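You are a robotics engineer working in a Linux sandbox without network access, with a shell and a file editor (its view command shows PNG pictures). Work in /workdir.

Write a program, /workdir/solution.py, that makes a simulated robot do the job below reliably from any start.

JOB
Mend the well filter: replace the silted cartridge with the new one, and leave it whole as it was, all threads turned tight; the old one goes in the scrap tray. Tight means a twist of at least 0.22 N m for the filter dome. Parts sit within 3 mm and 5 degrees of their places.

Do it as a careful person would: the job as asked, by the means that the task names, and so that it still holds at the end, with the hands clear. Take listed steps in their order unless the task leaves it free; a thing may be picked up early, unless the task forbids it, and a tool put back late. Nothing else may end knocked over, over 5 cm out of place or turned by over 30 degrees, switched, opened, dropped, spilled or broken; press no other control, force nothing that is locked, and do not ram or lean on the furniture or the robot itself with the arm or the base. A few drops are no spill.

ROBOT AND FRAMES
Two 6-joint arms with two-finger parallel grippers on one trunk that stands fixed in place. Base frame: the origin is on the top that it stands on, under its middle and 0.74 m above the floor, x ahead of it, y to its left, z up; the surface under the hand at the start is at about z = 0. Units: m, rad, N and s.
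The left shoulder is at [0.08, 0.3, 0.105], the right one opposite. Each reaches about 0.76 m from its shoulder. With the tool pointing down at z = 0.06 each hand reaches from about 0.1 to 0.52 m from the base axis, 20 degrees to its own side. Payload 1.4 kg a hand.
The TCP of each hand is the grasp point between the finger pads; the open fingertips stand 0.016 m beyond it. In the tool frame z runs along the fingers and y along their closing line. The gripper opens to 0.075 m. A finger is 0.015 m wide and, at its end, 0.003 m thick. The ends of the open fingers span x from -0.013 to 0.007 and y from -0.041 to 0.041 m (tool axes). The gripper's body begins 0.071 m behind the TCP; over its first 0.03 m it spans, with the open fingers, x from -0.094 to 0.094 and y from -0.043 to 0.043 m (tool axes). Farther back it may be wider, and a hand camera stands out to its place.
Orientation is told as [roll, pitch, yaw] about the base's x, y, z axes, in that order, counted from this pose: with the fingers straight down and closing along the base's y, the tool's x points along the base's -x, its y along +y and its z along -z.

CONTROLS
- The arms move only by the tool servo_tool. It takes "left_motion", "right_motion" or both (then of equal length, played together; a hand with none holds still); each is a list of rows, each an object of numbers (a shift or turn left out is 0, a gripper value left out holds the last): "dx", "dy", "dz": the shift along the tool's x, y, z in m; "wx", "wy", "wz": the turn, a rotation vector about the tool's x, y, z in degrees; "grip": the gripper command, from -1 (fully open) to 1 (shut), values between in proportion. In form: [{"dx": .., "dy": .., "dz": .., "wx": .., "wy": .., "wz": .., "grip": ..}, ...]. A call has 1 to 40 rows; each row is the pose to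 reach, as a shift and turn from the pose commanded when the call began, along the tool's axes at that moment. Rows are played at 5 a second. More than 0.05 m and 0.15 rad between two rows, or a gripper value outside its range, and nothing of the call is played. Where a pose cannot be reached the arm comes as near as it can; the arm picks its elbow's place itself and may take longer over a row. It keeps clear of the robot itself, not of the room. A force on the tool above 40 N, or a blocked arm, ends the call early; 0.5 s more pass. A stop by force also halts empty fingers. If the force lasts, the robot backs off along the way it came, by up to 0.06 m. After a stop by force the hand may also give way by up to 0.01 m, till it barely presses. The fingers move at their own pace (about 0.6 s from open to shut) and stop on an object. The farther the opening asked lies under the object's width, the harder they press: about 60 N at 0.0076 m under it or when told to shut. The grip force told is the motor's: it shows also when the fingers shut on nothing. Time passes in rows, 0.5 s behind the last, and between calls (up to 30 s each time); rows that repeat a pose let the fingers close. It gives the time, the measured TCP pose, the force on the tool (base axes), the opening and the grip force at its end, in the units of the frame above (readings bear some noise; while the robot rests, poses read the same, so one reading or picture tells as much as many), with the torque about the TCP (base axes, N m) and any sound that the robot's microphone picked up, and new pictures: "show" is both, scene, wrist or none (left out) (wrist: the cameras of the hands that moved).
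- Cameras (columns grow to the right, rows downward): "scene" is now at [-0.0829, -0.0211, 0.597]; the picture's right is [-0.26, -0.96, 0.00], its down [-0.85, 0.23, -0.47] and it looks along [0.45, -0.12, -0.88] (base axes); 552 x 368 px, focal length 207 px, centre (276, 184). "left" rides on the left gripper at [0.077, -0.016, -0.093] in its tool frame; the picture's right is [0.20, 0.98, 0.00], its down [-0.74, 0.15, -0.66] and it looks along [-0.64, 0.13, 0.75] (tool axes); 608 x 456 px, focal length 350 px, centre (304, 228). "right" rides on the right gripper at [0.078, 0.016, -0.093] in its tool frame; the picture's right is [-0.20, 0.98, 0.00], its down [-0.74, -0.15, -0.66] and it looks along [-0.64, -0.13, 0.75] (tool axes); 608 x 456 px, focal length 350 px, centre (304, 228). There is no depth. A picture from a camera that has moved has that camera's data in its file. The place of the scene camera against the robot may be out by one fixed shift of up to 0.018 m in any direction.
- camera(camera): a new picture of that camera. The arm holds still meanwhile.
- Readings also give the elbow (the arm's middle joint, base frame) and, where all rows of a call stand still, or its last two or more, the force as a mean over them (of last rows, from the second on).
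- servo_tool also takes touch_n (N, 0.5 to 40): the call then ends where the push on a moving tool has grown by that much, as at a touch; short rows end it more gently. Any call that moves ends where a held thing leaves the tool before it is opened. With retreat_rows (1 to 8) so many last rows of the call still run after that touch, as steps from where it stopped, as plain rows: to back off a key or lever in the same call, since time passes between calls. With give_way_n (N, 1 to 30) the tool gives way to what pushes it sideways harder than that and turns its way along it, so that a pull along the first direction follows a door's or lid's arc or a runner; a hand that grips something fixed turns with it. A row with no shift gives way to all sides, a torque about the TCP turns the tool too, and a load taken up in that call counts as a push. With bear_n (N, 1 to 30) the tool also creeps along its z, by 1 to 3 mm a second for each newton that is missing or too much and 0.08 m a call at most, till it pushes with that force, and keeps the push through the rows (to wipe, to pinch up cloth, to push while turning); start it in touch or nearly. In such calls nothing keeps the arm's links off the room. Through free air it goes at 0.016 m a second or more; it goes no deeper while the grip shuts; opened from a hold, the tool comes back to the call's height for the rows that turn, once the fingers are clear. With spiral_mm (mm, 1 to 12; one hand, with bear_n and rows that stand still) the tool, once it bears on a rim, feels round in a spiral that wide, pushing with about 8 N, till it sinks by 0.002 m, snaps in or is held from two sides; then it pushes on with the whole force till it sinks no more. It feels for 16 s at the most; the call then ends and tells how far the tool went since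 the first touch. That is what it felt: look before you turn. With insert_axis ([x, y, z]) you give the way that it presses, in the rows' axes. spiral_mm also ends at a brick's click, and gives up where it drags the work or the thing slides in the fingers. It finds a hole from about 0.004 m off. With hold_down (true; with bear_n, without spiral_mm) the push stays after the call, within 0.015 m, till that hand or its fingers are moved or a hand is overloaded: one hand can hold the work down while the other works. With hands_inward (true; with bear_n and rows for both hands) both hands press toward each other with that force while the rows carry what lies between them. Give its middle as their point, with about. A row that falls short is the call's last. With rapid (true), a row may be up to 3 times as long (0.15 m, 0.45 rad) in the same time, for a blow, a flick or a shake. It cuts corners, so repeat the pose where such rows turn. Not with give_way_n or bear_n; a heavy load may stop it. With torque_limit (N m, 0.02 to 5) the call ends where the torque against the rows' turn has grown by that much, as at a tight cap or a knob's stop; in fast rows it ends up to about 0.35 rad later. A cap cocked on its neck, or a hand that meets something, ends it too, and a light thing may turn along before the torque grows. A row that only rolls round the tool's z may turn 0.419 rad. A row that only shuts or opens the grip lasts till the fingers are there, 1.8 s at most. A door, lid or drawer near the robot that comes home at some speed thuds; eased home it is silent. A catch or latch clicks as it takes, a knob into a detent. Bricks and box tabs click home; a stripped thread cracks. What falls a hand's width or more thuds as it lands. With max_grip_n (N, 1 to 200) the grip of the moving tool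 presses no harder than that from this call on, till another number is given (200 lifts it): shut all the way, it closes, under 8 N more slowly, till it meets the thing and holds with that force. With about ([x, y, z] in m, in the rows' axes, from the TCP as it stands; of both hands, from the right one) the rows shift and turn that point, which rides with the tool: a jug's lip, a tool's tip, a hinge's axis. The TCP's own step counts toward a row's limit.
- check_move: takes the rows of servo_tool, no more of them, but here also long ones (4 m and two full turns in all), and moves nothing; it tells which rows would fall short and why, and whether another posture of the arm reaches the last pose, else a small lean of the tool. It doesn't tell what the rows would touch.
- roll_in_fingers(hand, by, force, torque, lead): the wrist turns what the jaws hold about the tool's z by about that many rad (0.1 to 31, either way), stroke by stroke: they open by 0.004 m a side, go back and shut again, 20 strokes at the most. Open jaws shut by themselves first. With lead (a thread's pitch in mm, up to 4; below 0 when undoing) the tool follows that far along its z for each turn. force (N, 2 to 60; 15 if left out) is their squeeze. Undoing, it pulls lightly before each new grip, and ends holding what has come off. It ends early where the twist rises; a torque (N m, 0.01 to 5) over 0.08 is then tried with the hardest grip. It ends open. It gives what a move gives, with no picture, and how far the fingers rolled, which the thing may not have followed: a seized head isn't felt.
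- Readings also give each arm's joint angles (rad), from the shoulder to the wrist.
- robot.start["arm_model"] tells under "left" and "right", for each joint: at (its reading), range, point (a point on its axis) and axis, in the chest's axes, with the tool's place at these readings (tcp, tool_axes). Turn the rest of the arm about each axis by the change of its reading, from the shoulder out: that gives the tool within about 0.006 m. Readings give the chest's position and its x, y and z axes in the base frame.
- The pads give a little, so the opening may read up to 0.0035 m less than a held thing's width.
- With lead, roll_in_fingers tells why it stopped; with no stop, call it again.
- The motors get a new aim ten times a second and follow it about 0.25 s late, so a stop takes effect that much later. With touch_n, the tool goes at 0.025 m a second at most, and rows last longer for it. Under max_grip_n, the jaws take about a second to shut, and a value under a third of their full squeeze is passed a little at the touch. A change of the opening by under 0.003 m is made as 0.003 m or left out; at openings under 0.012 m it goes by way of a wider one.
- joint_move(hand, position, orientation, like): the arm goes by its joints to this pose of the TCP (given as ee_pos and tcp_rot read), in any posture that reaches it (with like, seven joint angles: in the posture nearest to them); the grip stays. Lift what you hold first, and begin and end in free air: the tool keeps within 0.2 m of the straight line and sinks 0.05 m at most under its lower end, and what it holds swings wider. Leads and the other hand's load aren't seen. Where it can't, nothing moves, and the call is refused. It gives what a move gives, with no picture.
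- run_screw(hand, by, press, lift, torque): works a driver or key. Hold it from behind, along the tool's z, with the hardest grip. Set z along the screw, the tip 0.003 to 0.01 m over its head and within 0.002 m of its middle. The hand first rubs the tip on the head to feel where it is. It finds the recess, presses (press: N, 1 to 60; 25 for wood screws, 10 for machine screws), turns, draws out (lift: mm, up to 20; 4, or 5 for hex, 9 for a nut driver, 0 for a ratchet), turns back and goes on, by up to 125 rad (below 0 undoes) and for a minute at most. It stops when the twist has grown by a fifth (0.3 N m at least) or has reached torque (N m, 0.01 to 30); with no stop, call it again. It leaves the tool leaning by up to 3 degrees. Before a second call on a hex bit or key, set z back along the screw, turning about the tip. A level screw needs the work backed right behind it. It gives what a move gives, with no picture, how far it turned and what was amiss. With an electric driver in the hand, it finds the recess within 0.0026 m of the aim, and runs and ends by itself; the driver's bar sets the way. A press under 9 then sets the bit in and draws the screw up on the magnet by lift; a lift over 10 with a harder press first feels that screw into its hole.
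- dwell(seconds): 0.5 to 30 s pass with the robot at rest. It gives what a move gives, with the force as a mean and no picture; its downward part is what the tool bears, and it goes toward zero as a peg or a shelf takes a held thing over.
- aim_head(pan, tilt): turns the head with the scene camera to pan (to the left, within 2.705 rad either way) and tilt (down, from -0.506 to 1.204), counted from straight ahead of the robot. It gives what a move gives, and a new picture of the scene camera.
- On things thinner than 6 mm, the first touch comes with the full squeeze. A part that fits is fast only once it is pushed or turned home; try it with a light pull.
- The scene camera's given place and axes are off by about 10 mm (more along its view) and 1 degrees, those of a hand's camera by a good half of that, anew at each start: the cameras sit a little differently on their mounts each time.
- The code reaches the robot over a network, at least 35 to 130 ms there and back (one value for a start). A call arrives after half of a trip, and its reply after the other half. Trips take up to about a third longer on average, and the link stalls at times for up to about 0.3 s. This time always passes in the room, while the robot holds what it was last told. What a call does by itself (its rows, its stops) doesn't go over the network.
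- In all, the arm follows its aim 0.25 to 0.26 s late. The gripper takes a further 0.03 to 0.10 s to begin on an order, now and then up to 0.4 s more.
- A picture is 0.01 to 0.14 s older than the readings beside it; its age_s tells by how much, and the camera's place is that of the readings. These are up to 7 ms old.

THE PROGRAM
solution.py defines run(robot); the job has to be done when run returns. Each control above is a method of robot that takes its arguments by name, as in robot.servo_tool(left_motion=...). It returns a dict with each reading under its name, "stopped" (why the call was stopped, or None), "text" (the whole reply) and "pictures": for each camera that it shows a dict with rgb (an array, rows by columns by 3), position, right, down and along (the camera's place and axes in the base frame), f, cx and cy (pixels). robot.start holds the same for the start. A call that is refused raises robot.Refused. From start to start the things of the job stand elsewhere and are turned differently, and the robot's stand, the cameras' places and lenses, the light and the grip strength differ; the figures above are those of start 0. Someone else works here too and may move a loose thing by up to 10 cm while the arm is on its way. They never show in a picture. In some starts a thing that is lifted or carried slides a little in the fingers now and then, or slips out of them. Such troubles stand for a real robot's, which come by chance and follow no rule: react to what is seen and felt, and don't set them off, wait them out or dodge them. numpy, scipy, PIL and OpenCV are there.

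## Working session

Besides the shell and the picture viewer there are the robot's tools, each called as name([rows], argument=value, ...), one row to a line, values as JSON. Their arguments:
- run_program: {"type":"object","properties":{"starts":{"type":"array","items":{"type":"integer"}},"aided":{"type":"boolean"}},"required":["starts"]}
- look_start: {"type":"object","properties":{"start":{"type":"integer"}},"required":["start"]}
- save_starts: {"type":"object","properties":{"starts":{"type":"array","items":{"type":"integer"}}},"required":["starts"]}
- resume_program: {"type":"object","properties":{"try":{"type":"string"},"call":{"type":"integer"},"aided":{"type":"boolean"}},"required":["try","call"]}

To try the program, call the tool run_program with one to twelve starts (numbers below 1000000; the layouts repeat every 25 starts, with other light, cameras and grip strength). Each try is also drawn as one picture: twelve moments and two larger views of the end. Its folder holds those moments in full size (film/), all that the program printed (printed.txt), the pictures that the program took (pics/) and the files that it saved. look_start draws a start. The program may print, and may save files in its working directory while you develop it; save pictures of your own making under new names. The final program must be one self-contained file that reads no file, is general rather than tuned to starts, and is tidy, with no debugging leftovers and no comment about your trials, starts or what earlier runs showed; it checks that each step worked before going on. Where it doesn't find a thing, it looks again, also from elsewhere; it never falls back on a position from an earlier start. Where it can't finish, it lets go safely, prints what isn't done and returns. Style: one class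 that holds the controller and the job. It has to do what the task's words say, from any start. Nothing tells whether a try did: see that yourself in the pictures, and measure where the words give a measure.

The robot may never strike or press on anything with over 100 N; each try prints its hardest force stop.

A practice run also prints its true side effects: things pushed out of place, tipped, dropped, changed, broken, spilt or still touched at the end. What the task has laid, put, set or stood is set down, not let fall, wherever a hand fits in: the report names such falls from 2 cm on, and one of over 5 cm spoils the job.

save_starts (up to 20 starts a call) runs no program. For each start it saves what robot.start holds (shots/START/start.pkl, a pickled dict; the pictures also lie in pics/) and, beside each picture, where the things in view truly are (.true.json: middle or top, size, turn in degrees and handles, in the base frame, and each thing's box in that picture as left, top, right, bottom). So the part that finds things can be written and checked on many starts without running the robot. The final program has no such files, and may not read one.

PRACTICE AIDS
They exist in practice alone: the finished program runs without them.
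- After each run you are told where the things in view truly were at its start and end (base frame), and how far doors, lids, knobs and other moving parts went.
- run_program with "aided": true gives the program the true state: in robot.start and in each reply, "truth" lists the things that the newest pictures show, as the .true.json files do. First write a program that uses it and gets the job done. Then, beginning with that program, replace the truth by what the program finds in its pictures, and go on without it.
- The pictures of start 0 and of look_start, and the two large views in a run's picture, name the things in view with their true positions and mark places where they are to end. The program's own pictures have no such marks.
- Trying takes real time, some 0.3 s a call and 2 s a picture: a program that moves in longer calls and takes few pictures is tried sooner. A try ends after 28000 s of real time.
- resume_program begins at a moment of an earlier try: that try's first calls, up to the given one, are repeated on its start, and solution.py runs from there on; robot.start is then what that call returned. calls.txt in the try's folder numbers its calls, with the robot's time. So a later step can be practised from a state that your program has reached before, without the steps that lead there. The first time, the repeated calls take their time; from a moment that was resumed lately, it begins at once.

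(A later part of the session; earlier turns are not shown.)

```bash
cd /workdir && cat src/b_arm.py src/c_motion.py
```

```text
# Heights of the parts' feet in the filter, and what each must clear to come off.
SEATS = {"dome": 0.053, "screen": 0.04, "bung": 0.089, "old cartridge": 0.028, "new cartridge": 0.028}
CLEAR_HEIGHT = {"dome": 0.122, "screen": 0.098, "bung": 0.101, "old cartridge": 0.064, "new cartridge": 0.064}
WIDTHS = {"dome": 0.0125, "screen": 0.055, "bung": 0.017, "old cartridge": 0.046, "new cartridge": 0.046}
SQUEEZE = {"dome": 200, "screen": 50, "bung": 40, "old cartridge": 45, "new cartridge": 45}
LEAD, THREAD_ANGLE = 3 * MM / (2 * np.pi), 6 * np.pi
THREAD_START = SEATS["dome"] + LEAD * THREAD_ANGLE
TIGHT = 0.9  # N m as the motors read it, which leaves room for their friction

# The tilts in degrees at which a part comes to rest after a fall, and from which a hand can right it.
RESTS = {"screen": (0, 90), "bung": (0, 41), "old cartridge": (0, 90), "new cartridge": (0, 90)}

# The score from which a search counts as a find, the share of an outline that a fit has to
# match where that isn't half, and the extra room left round roughly known things.
CLEARLY = {"filter": 0.33, "leaflet": 0.35, "tray": 0.45, "new cartridge": 0.65, "old cartridge": 0.3,
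           "dome": 0.3, "screen": 0.3, "bung": 0.4}
MATCHED = {"screen": 0.43, "filter": 0.75}
DOUBT = {"leaflet": 20 * MM, "wall": 10 * MM, "tray": 5 * MM}

# How far a thing may be from its recorded pose: shifts along and turns about its own axes.
FIXED = np.full(6, 1e-5)
SEATED = np.r_[1.5 * MM, 1.5 * MM, 1.5 * MM, 1 * DEG, 1 * DEG, 1e-5]
TURNING = np.r_[1 * MM, 1 * MM, 1 * MM, 0.3 * DEG, 0.3 * DEG, 2 * DEG]
LOOSE = np.r_[4 * MM, 4 * MM, 1e-5, 1e-5, 1e-5, 2 * DEG]

# Calibration views of the filter: swing and tilt in degrees, distance behind it and height.
VIEWS = [(0, 15, 0.07, 0.2), (40, 10, 0.07, 0.18), (70, 5, 0.06, 0.18), (0, 25, 0.07, 0.18),
         (-40, 10, 0.07, 0.18), (-70, 5, 0.06, 0.18), (0, 10, 0.04, 0.19)]
SWINGS = np.array([0, 15, -15, 30, -30, 50, -50, 70, -70, 90, -90]) * DEG
TILTS = np.array([10, 3, 16, 19, 22, 25, 28, 34, 40, -5]) * DEG
RANGE = 0.6  # how far from its stand an arm works
ELBOW_BEND = 45 * DEG  # a straighter arm strays from where its motors read it
ARMS_APART = 37 * MM  # any closer, and the robot itself holds the arm back

ROW = "dx", "dy", "dz", "wx", "wy", "wz"
FRICTION = np.array([0.04, 0.1, 0.15, 0.5, 0.4, 0.55]) * DEG
POLE = np.c_[np.linspace((0, 0, 0.01), (-0.16, 0, 0.31), 10), [0.055] + [0.028] * 9]
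TRUNK = np.c_[np.linspace((0, 0, 0), (0, 0, 0.4), 14), np.full(14, 0.03)]

# Spheres round the gripper's body, camera and wrist, in the tool frame: x, y, z and radius.
HAND = np.vstack([np.c_[grid((-78, -39, 0, 39, 78), (-27, 27), (-88,)), np.full(10, 19)],
                  [(80, 0, -100, 34), (40, 0, -115, 25), (-44, 0, -125, 45), (-44, 0, -175, 45)]]) * MM
FINGER = np.array([(1, 1, 13, 4), (-3, 2, 3, 6), (-16, 3, -12, 8), (0, 5, -14, 7), (-32, 8, -32, 10),
                   (-3, 8, -32, 9), (-45, 14, -55, 14), (-8, 14, -55, 14)]) * MM

# Standard deviations of an arm's errors: joint offsets, sag, its stand, its camera's
# mount, and what is left over at one posture.
ARM_SPREAD = np.r_[[2 * DEG] * 6, [1 * DEG] * 3, 15 * MM, 15 * MM, 6 * MM, 0.5 * DEG, 0.5 * DEG, 3 * DEG,
                   [4.5 * MM] * 3, [0.6 * DEG] * 3, [0.7 * MM] * 3, [0.2 * DEG] * 3]


class FilterService:
    """The controller of the robot and the steps of the job."""

    def __init__(self, robot):
        self.robot = robot
        self.pivot = np.zeros(3)
        self.things, self.fallen, self.decoys = {}, set(), []
        self.arms = [self.describe_arm(side) for side in ("left", "right")]
        self.gaze, self.overviews = robot.start["head pan, tilt"], []
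        self.take_readings(robot.start)
        for arm in self.arms:
            arm.aim, arm.sense = arm.q, np.zeros(6)

    # ------------------------------------------------------------ the arms and their errors

    def describe_arm(self, side):
        start = self.robot.start
        model, chest = start["arm_model"][side], framed(start["chest position"], start["chest axes"])
        axes = np.array(model["axis"])[JOINTS] @ chest[:3, :3].T
        zero, limits = np.array(model["at"])[JOINTS], np.array(model["range"])[JOINTS].T
        limits[0, 2] = ELBOW_BEND
        return Record(side=side, zero=zero, q=zero, rest=zero, limits=limits,
                      points=apply(chest, np.array(model["point"])[JOINTS]), axes=axes / norm(axes)[:, None],
                      tcp=chest @ framed(model["tcp"], model["tool_axes"]),
                      mount=np.linalg.inv(self.reading(start, side)) @ camera_pose(start["pictures"][side]),
                      errors=np.zeros(len(ARM_SPREAD)), cov=np.diag(ARM_SPREAD ** 2), calibrated=False)

    @staticmethod
    def reading(reply, side):
        turn = Rotation.from_euler("xyz", reply[side + "_tcp_rot"]).as_rotvec()
        return pose(reply[side + "_ee_pos"], turn) @ DOWNWARD

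    def take_readings(self, reply):
        """Takes over the joint angles; what was learnt of a posture fades as the arm leaves it."""
        self.reply = reply
        for arm in self.arms:
            angles = np.array(reply[arm.side + "_joint angles"])[JOINTS]
            q = self.correct(arm, angles, self.chain(arm, angles)[0], self.reading(reply, arm.side))
            keep = np.r_[np.ones(21), np.full(6, np.exp(-norm(q - arm.q) / 0.5))]
            arm.errors = arm.errors * keep
            arm.cov = arm.cov * np.outer(keep, keep) + np.diag((1 - keep ** 2) * ARM_SPREAD ** 2)
            arm.q, arm.width = q, reply[arm.side + "_grip_width"]

    @staticmethod
    def chain(arm, q):
        """The tool's pose at these joint angles, with a point on each joint's axis and the axes."""
        place, points, axes = np.eye(4), [], []
        for point, axis, angle in zip(arm.points, arm.axes, q - arm.zero):
            points.append(place[:3, :3] @ point + place[:3, 3])
            axes.append(place[:3, :3] @ axis)
            link = pose(point, axis * angle)
            link[:3, 3] -= link[:3, :3] @ point
            place = place @ link
        return place @ arm.tcp, np.array(points), np.array(axes)

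    def correct(self, arm, q, now, goal):
        """One Newton step of the joints that takes the tool from one pose toward another."""
        tool, points, axes = self.chain(arm, q)
        jacobian = np.vstack([np.cross(axes, tool[:3, 3] - points).T, 0.2 * axes.T])
        shift, turn = gap(now, goal)
        step = jacobian.T @ np.linalg.solve(jacobian @ jacobian.T + 1e-6 * np.eye(6), np.r_[shift, 0.2 * turn])
        return q + step * min(1, 0.5 / (abs(step).max() + 1e-9))

    def stand(self, arm, errors=None):
        """Where this arm's base frame truly lies, with the filter taken as fixed."""
        errors = arm.errors if errors is None else errors
        return turned(pose(errors[9:12]), errors[12:15], self.pivot)

    def tool(self, arm=None, q=None, errors=None):
        """The true pose of an arm's tool."""
        arm = arm or self.arm
        q, errors = arm.q if q is None else q, arm.errors if errors is None else errors
        tool, points, axes = self.chain(arm, q)
        levers = np.cross(axes, tool[:3, 3] - points)[:, 2] / 0.3
        true_q = q + errors[:6] + np.r_[0, errors[6:9], 0, 0] * levers
        return self.stand(arm, errors) @ self.chain(arm, true_q)[0] @ pose(errors[21:24], errors[24:27])

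    def solve(self, arm, goal, q=None):
        """The joint angles that bring the tool truly to a pose, or None."""
        q = arm.q if q is None else q
        back = np.linalg.inv(self.stand(arm))
        for _ in range(16):
            q, before = self.correct(arm, q, back @ self.tool(arm, q), back @ goal), q
            if abs(q - before).max() < 2e-3:
                return q
        return None

    def fingers(self, arm, width=None):
        """The poses of the two fingers in the tool frame; one is the other's mirror image."""
        finger = pose((0, (arm.width if width is None else width) / 2, 0))
        return finger, np.diag([1.0, -1, 1, 1]) @ finger

    def spheres(self, arm, q, width=None):
        """Centres and radii of spheres that cover an arm and its hand."""
        tool, (_, points, axes) = self.tool(arm, q), self.chain(arm, q)
        crook = points[2] + 0.24 * np.cross(points[3] - points[2], axes[2])
        bones = (points[1], points[2], 7), (crook, points[3], 7), (points[4], points[5], 2)
        links = apply(self.stand(arm), np.vstack([np.linspace(*bone) for bone in bones]))
        hand = np.vstack([HAND[:, :3]] + [apply(f, FINGER[:, :3]) for f in self.fingers(arm, width)])
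        radii = np.r_[np.full(len(links), 42 * MM), HAND[:, 3], FINGER[:, 3], FINGER[:, 3]]
        return np.vstack([links, apply(tool, hand)]), radii


    # ------------------------------------------------------------ moving

    def call(self, control, **arguments):
        self.take_readings(getattr(self.robot, control)(**arguments))
        return self.reply

    def play(self, targets, grip=None, **options):
        """Takes the motors through joint targets and tells whether nothing stopped them.

        The aim keeps its lead over the motors and takes up the friction of each joint that reverses.
        """
        arm = self.arm
        aims, lead = [arm.aim], arm.aim - arm.q - FRICTION * arm.sense
        for before, q in zip([arm.q, *targets], targets):
            arm.sense = np.where(abs(q - before) > 0.08 * DEG, np.sign(q - before), arm.sense)
            aim = np.clip(q + lead + FRICTION * arm.sense, *(arm.limits + [[0.015], [-0.015]]))
            shift, turn = gap(self.chain(arm, aims[-1])[0], self.chain(arm, aim)[0])
            aims += list(np.linspace(aims[-1], aim, int(max(norm(shift) / 0.042, norm(turn) / 0.135)) + 2)[1:])
        for first in range(0, len(aims) - 1, 40):
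            start, *places = (self.chain(arm, aim)[0] for aim in aims[first:first + 41])
            steps = (gap(np.eye(4), np.linalg.inv(start) @ place) for place in places)
            rows = [dict(zip(ROW, np.r_[shift, turn / DEG].tolist()), **({"grip": grip} if grip else {}))
                    for shift, turn in steps]
            reply = self.call("servo_tool", **{arm.side + "_motion": rows}, **options)
            stopped = reply["stopped"] or "out of reach" in reply["text"]
            arm.aim = aims[first + len(rows)]
            if stopped or "bear_n" in options:
                arm.aim, arm.sense = arm.q, np.zeros(6)
            self.mind_load()
            if stopped:
                return False
        return True

    def load(self):
        """The thing that the fingers hold, or None."""
        return next((name for name, thing in self.things.items() if thing.on == "hand"), None)

    def holds(self, name):
        return abs(self.arm.width - WIDTHS[name]) < 4 * MM

    def mind_load(self):
        """Breaks off if the load has left the fingers, and records it where it will have landed."""
        name = self.load()
        if name and not self.holds(name):
            place = self.where(name)
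            if norm((place[:3, 3] - self.pivot)[:2]) < 0.015:
                self.set_on(name, upright(self.seat(name)[:3, 3], yaw_of(place)), "filter")
            else:
                self.set_on(name, upright(self.middle(name) * [1, 1, 0], yaw_of(place)))
            raise RuntimeError(f"the {name} slipped out of the fingers")

    def posture(self, arm, goal, q=None, lean=0.0, margin=0.04):
        """Joint angles within the limits for a pose, or None. To reach it, the hand may lean about its load's foot."""
        axis = np.cross(direction(self.bearing(arm, goal[:3, 3] - 0.16 * goal[:3, 2])), UP)
        foot, angle = self.where(self.load(), goal) if self.load() else goal, 0.0
        while angle <= lean:
            found = self.solve(arm, turned(goal, axis * angle, foot[:3, 3]), q)
            excess = 0.1 if found is None else max((found - arm.limits[1]).max(), (arm.limits[0] - found).max()) + margin
            if excess <= 0:
                return found
            angle += max(0.4 * excess, 0.3 * DEG)
        return None

    def postures(self, places, lean, first=None):
        """Joint angles for one pose after another, or None if any is out of reach."""
        found = [first]
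        for place in places:
            found.append(self.posture(self.arm, place, found[-1], lean))
            if found[-1] is None:
                return None
        return found[1:]

    def follow(self, places, lean=12 * DEG, **options):
        targets = self.postures(places, lean)
        if targets is None:
            raise RuntimeError("a pose is out of the arm's reach")
        return self.play(targets, **options)

    def glide(self, goal, step=0.02, **options):
        return self.follow(between(self.tool(), goal, step), **options)

    def slide(self, goal, stage=0.015, **options):
        """Goes straight and slowly to a pose in stages, each of which makes up for what the last one missed."""
        return all(self.glide(place, 3 * MM, **options) for place in between(self.tool(), goal, stage))

    def bear(self, rows=3, **options):
        """Lets the hand creep straight down till something bears it; returns how far it sank."""
        before = self.tool()
        self.play([self.arm.q] * rows, bear_n=8, insert_axis=(-before[2, :3]).tolist(), **options)
        return before[2, 3] - self.tool()[2, 3]

    def sink(self, goal, stage):
        """Goes down to a pose; tells whether it got there. Friction can feign a touch, so each is tried."""
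        for _ in range(8):
            if self.slide(goal, stage, touch_n=10):
                return True
            if self.bear() < 4 * MM:
                break
        return False

    def settle(self, goal, point=(0, 0, 0), tolerance=0.8 * MM):
        """Goes to a pose and makes one point of the tool frame exact, by the big joints, which stick least."""
        arm = self.arm
        self.glide(goal, 4 * MM)
        for _ in range(4):
            here, there = (apply(place, np.array([point]))[0] for place in (self.tool(), goal))
            if not tolerance < norm(there - here) < 8 * MM:
                break
            _, points, axes = self.chain(arm, arm.q)
            step = np.linalg.solve(np.cross(axes[:3], here - points[:3]).T, there - here)
            self.play([arm.q + share * np.r_[step, 0, 0, 0] for share in (0.4, 0.8)])

    def squeeze(self, force):
        """Shuts the fingers with this force, or opens them wide for 0."""
        if force:
            self.play([self.arm.q] * 4, grip=1, max_grip_n=force)
        else:
            self.play([self.arm.q] * 2, grip=-1)

    # ------------------------------------------------------------ keeping clear

    @staticmethod
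    def bearing(arm, point):
        return np.arctan2(*(point - arm.points[0])[1::-1])

    def root(self, name):
        """What a thing rests on in the end: the "hand", or the lowest thing of its stack."""
        while name != "hand" and self.things[name].on:
            name = self.things[name].on
        return name

    def clearance(self, arm, q, ignore=()):
        """The least gap between an arm at these joint angles, with what it holds, and all else."""
        centres, radii = (values[1:] for values in self.spheres(arm, q))
        own = len(centres) - len(HAND) - 2 * len(FINGER)
        for name in self.stack("hand"):
            corners = apply(self.where(name, self.tool(arm, q)), SHAPES[name].corners)
            centres, radii = np.vstack([centres, corners]), np.r_[radii, np.zeros(len(corners))]
        heights = centres[:, 2] - radii
        gaps = [heights.min() + 15 * MM, heights[:own + len(HAND)].min() - 5 * MM]
        for name in self.things:
            if self.root(name) not in ("hand", *ignore):
                local = apply(np.linalg.inv(self.where(name)), centres)
                gaps.append((distance(SHAPES[name], local) - radii).min() - DOUBT.get(name, 0))
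        for other in self.arms:
            balls, sizes = self.spheres(other, q if other is arm else other.rest)
            balls = np.c_[balls[:2], sizes[:2]] if other is arm else np.c_[balls, sizes + ARMS_APART]
            balls = np.vstack([balls, np.r_[apply(self.stand(other), other.points)[0], 0.05], POLE, TRUNK])
            first = own if other is arm else 0
            apart = norm(centres[first:, None] - balls[:, :3]) - radii[first:, None] - balls[:, 3]
            gaps.append(apart.min() - 8 * MM)
        return min(gaps)

    def route(self, goal, height, dip):
        """Poses up, round the arm's stand at a height, and down; dip draws the middle toward the stand."""
        ends, foot = (self.tool(), goal), self.arm.points[0] * [1, 1, 0]
        tops = [raised(end, height - end[2, 3]) for end in ends]
        bearings = [self.bearing(self.arm, end[:3, 3]) for end in ends]
        first, last = (np.linalg.inv(upright(foot, bearing)) @ top for bearing, top in zip(bearings, tops))
        sweep, radius = wrap(bearings[1] - bearings[0]), max(first[0, 3], last[0, 3])
        count = int(max(abs(sweep) * max(radius / 0.025, 9), dip / 0.008, len(between(first, last, 0.025)))) + 1
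        across = []
        for share in np.linspace(0, 1, count + 1)[1:]:
            place = blend(first, last, share)
            place[0, 3] = max(place[0, 3] - dip * np.sin(np.pi * share), min(place[0, 3], 0.15))
            across.append(upright(foot, bearings[0] + sweep * share) @ place)
        return between(ends[0], tops[0], 0.02), across, between(tops[1], goal, 0.02)

    def by_joints(self, up, across, down):
        """Joint angles for a route on which the wrist can't keep to the poses across."""
        first, last = self.postures(up, 25 * DEG), self.postures(across[-1:] + down, 25 * DEG, self.arm.zero)
        return first and last and first + list(np.linspace(first[-1], last[0], len(across) + 1)[1:-1]) + last

    def travel(self, goal):
        """Goes to a pose by the lowest way that is clear; tells whether there is one."""
        floor, best = max(self.tool()[2, 3], goal[2, 3]), (5 * MM, None)
        for rise, dip in grid([0, 0.02, 0.04, 0.07, 0.1, 0.14], [0, 0.06, 0.13]):
            up, across, down = self.route(goal, floor + rise, dip)
            targets = self.postures(up + across + down, 25 * DEG) or self.by_joints(up, across, down)
            if targets is not None:
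                room = min(self.clearance(self.arm, q) for q in targets[len(up) - 1:len(up + across)])
                best = max(best, (room - 0.05 * rise, targets), key=lambda entry: entry[0])
                if room > 18 * MM:
                    break
        if best[1] is None:
            return False
        return self.play(best[1] + best[1][-1:])

    def go(self, goal):
        if not (self.travel(goal) or self.travel(goal)):
            raise RuntimeError("there is no clear way for the arm")

    @staticmethod
    def hovering(arm, heading, radius, height=0.21, tilt=17 * DEG):
        """A pose well above the bench."""
        return hand_pose(arm.points[0] * [1, 1, 0] + radius * direction(heading) + height * UP, heading, tilt)

    def back_off(self):
        """Draws the hand up and back from its first place, which may be a tight one, by the clearest straight way."""
        arm = self.arm
        goals = [self.hovering(arm, heading * DEG, radius) for radius in (0.21, 0.28) for heading in (0, 15, -15)]
        ways = filter(None, (self.postures(between(self.tool(), goal, 0.02), 25 * DEG) for goal in goals))
        self.play(max(ways, key=lambda way: np.mean([min(self.clearance(arm, q), 0.04) for q in way]), default=[]))
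        arm.rest = arm.q

    def retire(self):
        """Takes the working arm to a place of rest that is well clear of the filter."""
        rests = [self.hovering(self.arm, heading * DEG, 0.29) for heading in (0, 20, -20, 45, -45)]
        if not any(self.travel(rest) for rest in rests if norm((rest[:3, 3] - self.pivot)[:2]) > 0.1):
            raise RuntimeError("there is no clear way to a place of rest")
        self.arm.rest = self.arm.q

    def nearest_arm(self, name):
        return min(self.arms, key=lambda arm: norm(arm.points[0] - self.middle(name)))

    def use(self, arm):
        """Makes an arm the working one, calibrated, and lets the other rest."""
        if arm is not self.arm:
            self.retire()
            self.arm = arm
        if not arm.calibrated:
            self.calibrate()

    @staticmethod
    def holding(name, place, heading, angle):
        """The pose of a hand that holds a thing at a place: from a heading, at an angle to the thing's axis."""
        form = SHAPES[name]
        grip = form.grip if abs(angle) < 110 * DEG else form.height * UP - form.grip
        return hand_pose(apply(place, grip[None])[0], heading, angle - lean_of(place, heading)) @ pose(-form.reach * UP)

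    def approach(self, arm, name, place, angle, headings=None):
        """The merit and the heading of the best way to hold a thing at a place, at an angle to its axis."""
        bearing, rise = self.bearing(arm, place[:3, 3]), self.headroom(name, place) - 5 * MM
        ignore = [self.root(name)] if self.root(name) != "filter" else []
        ignore += [other for other in ("filter", "tray") if self.stands_in(other, place)]
        if headings is None:
            headings = bearing + SWINGS if abs(place[2, 2]) > 0.95 else yaw_of(place) + np.array([0, np.pi])
        best = -np.inf, None
        for heading in headings if norm(place[:3, 3] - arm.points[0]) < RANGE else []:
            tilt, hand = wrap(angle - lean_of(place, heading)), self.holding(name, place, heading, angle)
            cost = (6 * abs(wrap(heading - bearing)) + 12 * abs(tilt - 10 * DEG) + 40 * max(tilt - 25 * DEG, 0)) * MM
            if abs(tilt) > 62 * DEG or 20 * MM - cost < best[0]:
                continue
            low = self.posture(arm, hand, arm.zero, margin=0.09)
            high = None if low is None else self.posture(arm, raised(hand, rise), low, margin=0.06)
            if high is not None:
                room = min(20 * MM, *(self.clearance(arm, q, ignore) for q in (low, high)))
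                if room > 2 * MM and room - cost > best[0]:
                    best = room - cost, heading
        return best

    def stands_in(self, name, place):
        local = apply(np.linalg.inv(self.where(name)), place[None, :3, 3] * [1, 1, 0])
        return distance(SHAPES[name], local)[0] < 1 * MM

    def headroom(self, name, place):
        """How far a thing has to rise from a place to be free of what is round it."""
        tops = {"filter": CLEAR_HEIGHT[name], "tray": SHAPES["tray"].height}
        top = next((top for other, top in tops.items() if self.stands_in(other, place)), 12 * MM)
        return top + 12 * MM - apply(place, SHAPES[name].corners)[:, 2].min()

    def grips(self, name, place, target):
        """The ways to take a thing from a place to a target: merit, arm, the hand's angle to it and its heading."""
        options = []
        for arm in self.arms:
            bearing = self.bearing(arm, place[:3, 3])
            ribs = [bearing + wrap(yaw_of(place) - bearing, np.pi)] if name == "dome" else None
            for angle in TILTS if is_upright(place) else span(50 if name == "bung" else 130, 10) * DEG:
                merit, heading = self.approach(arm, name, place, angle, ribs)
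                if heading is not None:
                    merit += self.approach(arm, name, target, angle)[0] - 10 * MM * (arm is not self.arm)
                    options.append((merit, arm, angle, heading))
        return [option for option in options if option[0] > -np.inf]

    def plan(self, name, target):
        options = self.grips(name, self.where(name), target)
        if not options:
            raise RuntimeError(f"no hand can take the {name} where it has to go")
        return max(options, key=lambda option: option[0])[1:]
```

```bash
cd /workdir && cat src/b_vision.py
```

```text
    # ------------------------------------------------------------ pictures

    def develop(self, picture, arm=None):
        """A picture with its material maps, judged against the colour of the bench."""
        shot = Record(rgb=cv2.GaussianBlur(picture["rgb"].astype(np.float32), (0, 0), 0.7), arm=arm,
                      given=camera_pose(picture), f=picture["f"], centre=np.array([picture["cx"], picture["cy"]]) - 0.5)
        shot.open = self.unhidden(shot)
        red, green, blue = np.moveaxis(np.log(shot.rgb + 8), -1, 0)
        colours = np.array([blue - red, green - 0.6 * red - 0.4 * blue, green])
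        cool, tint, shot.light = colours - self.bench_colour(shot, colours)[:, None, None]
        blue, red = ramp(cool, 0.66, 0.95), ramp(-tint, 0.2, 0.35)
        steel = ramp(cool, 0.12, 0.36) * (1 - blue)
        dark = ramp(cool - 0.35 * shot.light, 0.18, 0.48) * ramp(-shot.light, 0.1, 0.45) * (1 - blue)
        brown = ramp(-cv2.GaussianBlur(tint, (0, 0), 1), 0.025, 0.07) * (1 - red) * (1 - steel)
        grain = 255 * ramp(abs(shot.light - cv2.GaussianBlur(shot.light, (0, 0), 2)), 0.015, 0.05)
        shot.wires = cv2.medianBlur(grain.astype(np.uint8), 9) / 255
        shot.maps = np.array([blue, steel * (1 - dark), steel, dark, red, brown, np.maximum(steel, shot.wires), 0 * red])
        return shot

    def bench_colour(self, shot, colours):
        """The coolness, tint and lightness of the wood that a picture shows close by."""
        middle = shot.given[:3, 3] * [1, 1, 0] if shot.arm else (0.27, 0, 0)
        points = grid(span(0.25, 0.005), span(0.25, 0.005), [0]) + middle
        pixels = self.pixels(shot, apply(np.linalg.inv(self.camera(shot)), points))
        cool, tint, _ = samples = np.array([self.sample(colour, pixels) for colour in colours])
        wood = (self.sample(shot.open, pixels) > 0) & (cool > -1.1) & (cool < -0.28) & (tint > -0.15)
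        return np.median(samples[:, wood] if wood.any() else samples, 1)

    def camera(self, shot, errors=None):
        if shot.arm is None:
            return shot.given
        errors = shot.arm.errors if errors is None else errors
        return self.tool(shot.arm, errors=errors) @ shot.arm.mount @ pose(errors[15:18], errors[18:21])

    @staticmethod
    def pixels(shot, points):
        return points[..., :2] / np.maximum(points[..., 2:], 1e-3) * shot.f + shot.centre

    @staticmethod
    def sample(image, pixels, *layer):
        where = np.broadcast_arrays(*layer, pixels[..., 1], pixels[..., 0])
        return map_coordinates(image, where, order=1, mode="nearest")

    def unhidden(self, shot):
        """The pixels of a picture that the robot doesn't cover."""
        mask = np.zeros(shot.rgb.shape[:2], np.uint8)
        mask[2:-2, 2:-2] = 1
        view = np.linalg.inv(self.camera(shot))
        if shot.arm:
            mask[-50:] = 0
            for finger in self.fingers(shot.arm):
                corners = self.pixels(shot, apply(view @ self.tool(shot.arm) @ finger, SHAPES["finger"].corners))
                for part in (corners[:8], corners[8:]):
                    cv2.fillConvexPoly(mask, cv2.convexHull(part.round().astype(np.int32)), 0)
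        balls = np.vstack([POLE] + [np.c_[self.spheres(arm, arm.q)] for arm in self.arms if arm is not shot.arm])
        for centre, radius in zip(apply(view, balls[:, :3]), balls[:, 3]):
            if centre[2] > 0.05:
                size = (radius + 6 * MM) * shot.f * norm(centre) / centre[2] ** 2
                cv2.circle(mask, self.pixels(shot, centre).round().astype(int), int(min(size, 200)), 0, -1)
        return mask

    def project(self, shot, form, places):
        """A shape's edge samples at poses in the camera's frame: points, pixels and outward normals."""
        eyes = -np.einsum("kji,kj->ki", places[:, :3, :3], places[:, :3, 3])
        points, tangents, outwards = outline(form, eyes)
        seen = apply(places, points)
        pixels = self.pixels(shot, seen)
        along, out = (self.pixels(shot, apply(places, points + 1e-4 * d)) - pixels for d in (tangents, outwards))
        normals = along[..., ::-1] * [1, -1] / (norm(along)[..., None] + 1e-12)
        return seen, pixels, normals * np.sign((normals * out).sum(-1, keepdims=True))

    def contrast(self, shot, name, places, reach=4 * MM):
        """For each pose, how well a thing's materials end at its edges in a picture."""
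        form, view, scores = SHAPES[name], np.linalg.inv(self.camera(shot)), []
        for batch in np.array_split(places, len(places) // 1000 + 1):
            seen, pixels, normals = self.project(shot, form, view @ batch)
            step = normals * np.maximum(reach * shot.f / np.maximum(seen[..., 2:], 0.05), 1.5)
            inside, outside = (self.sample(shot.maps, pixels + side * step, form.material) for side in (-1, 1))
            valid = (self.sample(shot.open, pixels) > 0) & (seen[..., 2] > 0.03) & (form.material != SHADE)
            expected = np.maximum(valid.sum(1), 0.6 * (form.material != SHADE).sum())
            scores.append(((inside - outside) * valid).sum(1) / expected)
        return np.concatenate(scores)

    def search(self, shot, name, centre, extent, yaws=None, tilt=0):
        """The best pose of a thing that rests round a point, from coarse to fine, and its score."""
        form = SHAPES[name]
        step, turn, rest = form.stride, form.stride / form.radius, resting(form, tilt * DEG)
        period = 2 * np.pi if tilt else form.period
        points = grid(span(extent, step), span(extent, step), [0]) + centre
        rows = np.array([(*point, yaw) for point in points[self.plausible(shot, name, points, rest)]
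                         for yaw in yaws or np.arange(0, period + 1e-6, turn)])
        if not len(rows):
            return pose(centre), 0
        offsets = grid([-1, 0, 1], [-1, 0, 1], [0], [-1, 0, 1] if period else [0])
        for keep in (30, 12, 6, 1):
            scores = self.contrast(shot, name, standing(rows) @ rest, max(step, 4 * MM))
            best = rows[np.argsort(-scores)[:keep]]
            step, turn = step / 2, turn / 2
            rows = np.unique((best[:, None] + offsets * [step, step, 0, turn]).reshape(-1, 4).round(6), axis=0)
        return standing(best)[0] @ rest, scores.max()

    def plausible(self, shot, name, points, rest):
        """Which of the points are in the picture, within the arms' range and not taken by another thing."""
        form, view = SHAPES[name], np.linalg.inv(self.camera(shot))
        seen = apply(view, points + apply(rest, form.corners).mean(0))
        free = (seen[:, 2] > 0.04) & (abs(self.pixels(shot, seen) - shot.centre) < shot.centre).all(1)
        away = np.min([norm(points - arm.points[0]) for arm in self.arms], 0)
        free &= away < RANGE + form.radius
        if name in self.fallen:
            pixels = self.pixels(shot, seen)
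            others = [(other, view @ self.where(other)) for other in set(self.things) - {name, "tray"}]
            likely = shot.maps[form.material[-1]] * cv2.erode(shot.open, np.ones((15, 15)))
            free &= (away > 0.16) & (self.sample(likely, pixels) > 0.2) & self.in_sight(shot, seen, pixels, others)
            for decoy in self.decoys:
                free &= norm((points - decoy)[:, :2]) > 0.03
        if points[0, 2] < 0.01:
            for other in set(self.things) - {name, "tray"}:
                if self.things[other].on is None:
                    free &= distance(SHAPES[other], apply(np.linalg.inv(self.where(other)), points)) > 5 * MM
        return free

    def agreement(self, shot, name, places, blur):
        """For each pose, how well a picture's edges of any colour run along those of a thing and its load."""
        down, right = np.gradient(np.log(shot.rgb + 8), axis=(0, 1))
        slopes = right + 1j * down
        grain = (slopes ** 2).sum(-1) / ((abs(slopes) ** 2).sum(-1) + 0.04 ** 2) * shot.open
        grain = np.array([cv2.GaussianBlur(part, (0, 0), blur) - cv2.GaussianBlur(part, (0, 0), 8)
                          for part in (grain.real, grain.imag)])
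        view, back, scores = np.linalg.inv(self.camera(shot)), np.linalg.inv(self.where(name)), []
        for part in (name, *self.stack(name)):
            _, pixels, normals = self.project(shot, SHAPES[part], view @ places @ back @ self.where(part))
            x, y = np.moveaxis(normals, -1, 0)
            scores.append(self.sample(grain, pixels, 0) * (x * x - y * y) + self.sample(grain, pixels, 1) * 2 * x * y)
        return np.hstack(scores).mean(1)

    def hone(self, shot, name, frame, rows, steps):
        """The pose of a thing that agrees best with a picture, and its score.

        Begins with rows of shifts and turns in a frame's axes, and goes on in ever finer steps; small changes win.
        """
        local, offsets = np.linalg.inv(frame) @ self.where(name), grid(*[[-1, 0, 1] if s else [0] for s in steps])
        for keep, blur in (25, 2), (8, 1.2), (3, 0.7), (1, 0.7):
            places = frame @ np.array([pose(row[:3], row[3:]) for row in rows]) @ local
            scores = self.agreement(shot, name, places, blur) - abs(rows) @ [3, 3, 1, 0.15, 0.15, 0.15]
            best = np.argsort(-scores)[:keep]
            steps = np.multiply(steps, [0.6, 0.8, 0.6, 0.6, 0.6, 0.6])
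            rows = np.unique((rows[best, None] + offsets * steps).reshape(-1, 6).round(6), axis=0)
        return places[best[0]], scores.max()

    def find_in_hand(self, shot, name):
        """Searches the ways a thing can have slid and pitched in the fingers."""
        step, turn = 1.5 * MM, 2.5 * DEG
        rows = grid(span(9 * MM, step), [0], span(16 * MM, step) + 9 * MM, [0], span(15 * DEG, turn), [0])
        place, score = self.hone(shot, name, self.tool(), rows, [step, 0.8 * MM, step, 0, turn, 0])
        if score > 0.08:
            self.note(name, np.linalg.inv(self.tool()) @ place, "hand")

    def study(self, shot, name):
        """Finds in a close picture how a fallen part has come to rest, without its load; tells whether it is there."""
        before, centre, finds = self.where(name), self.middle(name) * [1, 1, 0], []
        for load in self.stack(name):
            del self.things[load]
        for tilt in RESTS[name]:
            self.note(name, self.search(shot, name, centre, 0.12, tilt=tilt)[0])
            step, turn = 1.5 * MM, 4 * DEG
            rows = grid(span(9 * MM, step), span(9 * MM, step), [0], [0], [0], span(16 * DEG * (tilt > 0), turn))
            place, score = self.hone(shot, name, upright(self.middle(name)), rows, [step, step, 0, 0, 0, turn * (tilt > 0)])
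            finds.append((score + 0.3 * self.contrast(shot, name, place[None])[0], place))
        score, place = max(finds, key=lambda found: found[0])
        evidence = self.lid_evidence(shot, place) if name == "screen" else 0
        if name != "bung" and evidence + 0.05 * place[:3, 2] @ before[:3, 2] < -0.01:
            place = place @ pose(SHAPES[name].height * UP, (0, np.pi, 0))
        self.note(name, place)
        return score > 0.25

    def lid_evidence(self, shot, place):
        """How clearly the screen's lid is where a pose has it: wires show in the open end, but not in the lid."""
        back = np.linalg.inv(place) @ self.camera(shot)
        toward = back[:3, 3] - SHAPES["screen"].height / 2 * UP
        ring = np.array(disc(0, 0, 60 * (toward[2] > 0), 18.5, SHADE, 24))[:, :3] * MM
        wires = self.sample(shot.wires, self.pixels(shot, apply(np.linalg.inv(back), ring))).mean()
        return (0.8 - wires) * np.sign(toward[2]) * ramp(abs(toward[2]) / norm(toward), 0.3, 0.5)

    def rib_turn(self, shot):
        """How far the dome's rib is seen turned from its recorded pose."""
        form, turns = SHAPES["dome"], span(np.pi / 2, 1.5 * DEG)
        places = np.linalg.inv(self.camera(shot)) @ self.where("dome") @ standing(grid([0], [0], [0], turns))
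        _, pixels, normals = (values[:, form.material == SHADE] for values in self.project(shot, form, places))
        inside, outside = (self.sample(shot.light, pixels + side * normals) for side in (-1.5, 1.5))
        blue = self.sample(shot.maps[BLUE], pixels - 2 * normals) * self.sample(shot.open, pixels)
        return turns[(abs(inside - outside).clip(max=0.25) * blue).sum(1).argmax()]

    def bare(self, point, radius=0.055):
        """Whether there is nothing but the bench round a point, in the newest overview that shows it."""
        offsets = grid(span(radius, 0.005), span(radius, 0.005), [0])
        for shot in reversed(self.overviews):
            pixels = self.pixels(shot, apply(np.linalg.inv(self.camera(shot)), point + offsets[norm(offsets) < radius]))
            if self.sample(shot.open, pixels).mean() > 0.95:
                return (self.sample(shot.maps[[BLUE, STEEL, DARK, RED]].max(0), pixels) > 0.5).mean() < 0.08
        return False

    def not_red(self, shot):
        """The share of the tray's recorded opening that a picture shows in another colour, the load apart."""
        view = np.linalg.inv(self.camera(shot))
        seen = apply(view @ self.where("tray"), grid(span(0.087, 0.003), span(0.063, 0.003), [0.035]))
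        pixels = self.pixels(shot, seen)
        wider = np.diag([1.15, 1.15, 1.1, 1]) @ pose(-3 * MM * UP)
        load = [(name, view @ self.where(name) @ wider) for name in self.stack("hand")]
        shown = self.in_sight(shot, seen, pixels, load) & (self.sample(shot.open, pixels) > 0)
        return 1 - (self.sample(shot.maps[RED], pixels[shown]) > 0.3).sum() / max(shown.sum(), 1)

    def edge_shifts(self, shot, pixels, normals, material, reach, sharp):
        """How far along its normal each edge is seen, if at all: where its material ends, or at any sharp step."""
        steps = span(reach.max() + 2, 0.5)
        lines = pixels[:, None] + steps[:, None] * normals[:, None]
        if sharp:
            colours = np.stack([self.sample(shot.rgb[..., k], lines) for k in range(3)], -1)
            strength, least = norm(colours[:, 2:-4] - colours[:, 4:-2]), 6
        else:
            profile = self.sample(shot.maps, lines, material[:, None])
            strength, least = profile[:, :-6] - profile[:, 6:], 0.3
        before, middle, after = strength[:, :-2], strength[:, 1:-1], strength[:, 2:]
        nearness = (steps[4:-4] / reach[:, None]) ** 2
        merit = np.where((middle > before) & (middle >= after) & (middle > least) & (nearness <= 1),
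                         middle * np.exp(-nearness), 0)
        best = np.arange(len(pixels)), merit.argmax(1)
        bend = (before - 2 * middle + after)[best] - 1e-9
        shifts = steps[4:-4][best[1]] + np.clip(0.25 * (before - after)[best] / bend, -0.25, 0.25)
        return shifts, merit[best] > 0

    # ------------------------------------------------------------ where things are

    def note(self, name, place, on=None):
        """Records a thing's pose: on the bench, in the "hand", or on another thing."""
        self.things[name] = Record(place=place, on=on)

    def set_on(self, name, place, on=None):
        """Records that a thing stands at a pose of the base frame, on the bench or on another thing."""
        self.note(name, np.linalg.inv(self.where(on)) @ place if on else place, on)

    def stack(self, name):
        """The things that rest on a thing."""
        above = [other for other, thing in self.things.items() if thing.on == name]
        return above + [upper for other in above for upper in self.stack(other)]

    def where(self, name, tool=None, nudges=None):
        thing, pivot = self.things[name], pose(SHAPES[name].grip)
        place = thing.place
        if nudges and name in nudges:
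            place = place @ pivot @ nudges[name] @ np.linalg.inv(pivot)
        if thing.on == "hand":
            return (self.tool() if tool is None else tool) @ place
        return self.where(thing.on, tool, nudges) @ place if thing.on else place

    def middle(self, name):
        return (self.where(name) @ pose(SHAPES[name].height / 2 * UP))[:3, 3]

    def fit(self, shot, spreads, needed):
        """Fits outlines to a hand's picture, which refines the arm's errors and the things' poses.

        spreads gives six standard deviations for each thing to be fitted. Nothing is changed
        unless the needed ones are clearly seen.
        """
        arm, size = shot.arm, len(ARM_SPREAD)
        prior = np.r_[arm.errors, np.zeros(6 * len(spreads))]
        cov = block_diag(arm.cov, np.diag(np.concatenate(list(spreads.values())) ** 2))

        def nudges(state):
            return {name: pose(*row) for name, row in zip(spreads, state[size:].reshape(-1, 2, 3))}

        def bodies(state):
            tool, moved = self.tool(arm, errors=state[:size]), nudges(state)
            places = [self.where(name, tool, moved) for name in self.things]
            places += [tool @ moved.get("finger", np.eye(4)) @ finger for finger in self.fingers(arm)]
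            return np.linalg.inv(self.camera(shot, state[:size])) @ places

        names = [*self.things, "finger", "finger"]
        rates = np.array([bodies(prior + step) for step in 1e-5 * np.eye(len(prior))]) @ np.linalg.inv(bodies(prior))
        rates = np.concatenate([rates[..., :3, 3], rates[..., [2, 0, 1], [1, 2, 0]]], -1) / 1e-5
        state, information, matched = prior, np.linalg.inv(cov), {}
        for narrowing in (1, 0.7, 0.5, 0.3, 0.15, 0.05, 0, 0, 0):
            places, terms = bodies(state), []
            for k, name in enumerate(names):
                if name not in spreads:
                    continue
                seen, pixels, normals = (a[0] for a in self.project(shot, SHAPES[name], places[k:k + 1]))
                visible = self.in_sight(shot, seen, pixels, zip(names, places))
                seen, pixels, normals, material = (a[visible] for a in (seen, pixels, normals, SHAPES[name].material))
                matched[name] = 0
                if len(seen) < 10:
                    continue
                gradient = np.c_[normals * shot.f, -((pixels - shot.centre) * normals).sum(1)] / seen[:, 2:]
                rows = np.c_[gradient, np.cross(seen, gradient)] @ rates[:, k].T
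                reach = np.clip(2.5 * narrowing * np.sqrt((rows @ cov * rows).sum(1)), 2.5, 25)
                shifts, found = self.edge_shifts(shot, pixels, normals, material, reach, narrowing == 0)
                matched[name] = (found & (abs(shifts) < 1)).sum() / max(len(seen), 25)
                terms.append(np.c_[rows, shifts + rows @ (state - prior), reach][found])
            if not terms:
                return False
            terms = np.vstack(terms)
            rows, shifts, reach = terms[:, :-2], terms[:, -2], terms[:, -1]
            for scale in (1, 0.4, 0.2):
                misfit = (shifts - rows @ (state - prior)) / (scale * reach)
                weighted = rows.T / (1 + misfit ** 2) / (0.6 * reach) ** 2
                posterior = np.linalg.inv(information + weighted @ rows)
                state = prior + posterior @ weighted @ shifts
        if any(matched[name] < MATCHED.get(name, 0.5) for name in needed):
            return False
        arm.errors, arm.cov = state[:size], posterior[:size, :size]
        for name, nudge in nudges(state).items():
            if name in self.things and name != "filter":
                pivot = pose(SHAPES[name].grip)
                self.things[name].place = self.things[name].place @ pivot @ nudge @ np.linalg.inv(pivot)
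        return True

    def in_sight(self, shot, seen, pixels, bodies):
        """Which points, given in the camera's frame, are in the picture with nothing in front."""
        height, width = shot.open.shape
        visible = (seen[:, 2] > 0.02) & (pixels > 3).all(1) & (pixels < [width - 4, height - 55]).all(1)
        for name, place in bodies:
            back = np.linalg.inv(place)
            visible[visible] = ~blocks(SHAPES[name], back[:3, 3], apply(back, seen[visible]))
        return visible
```

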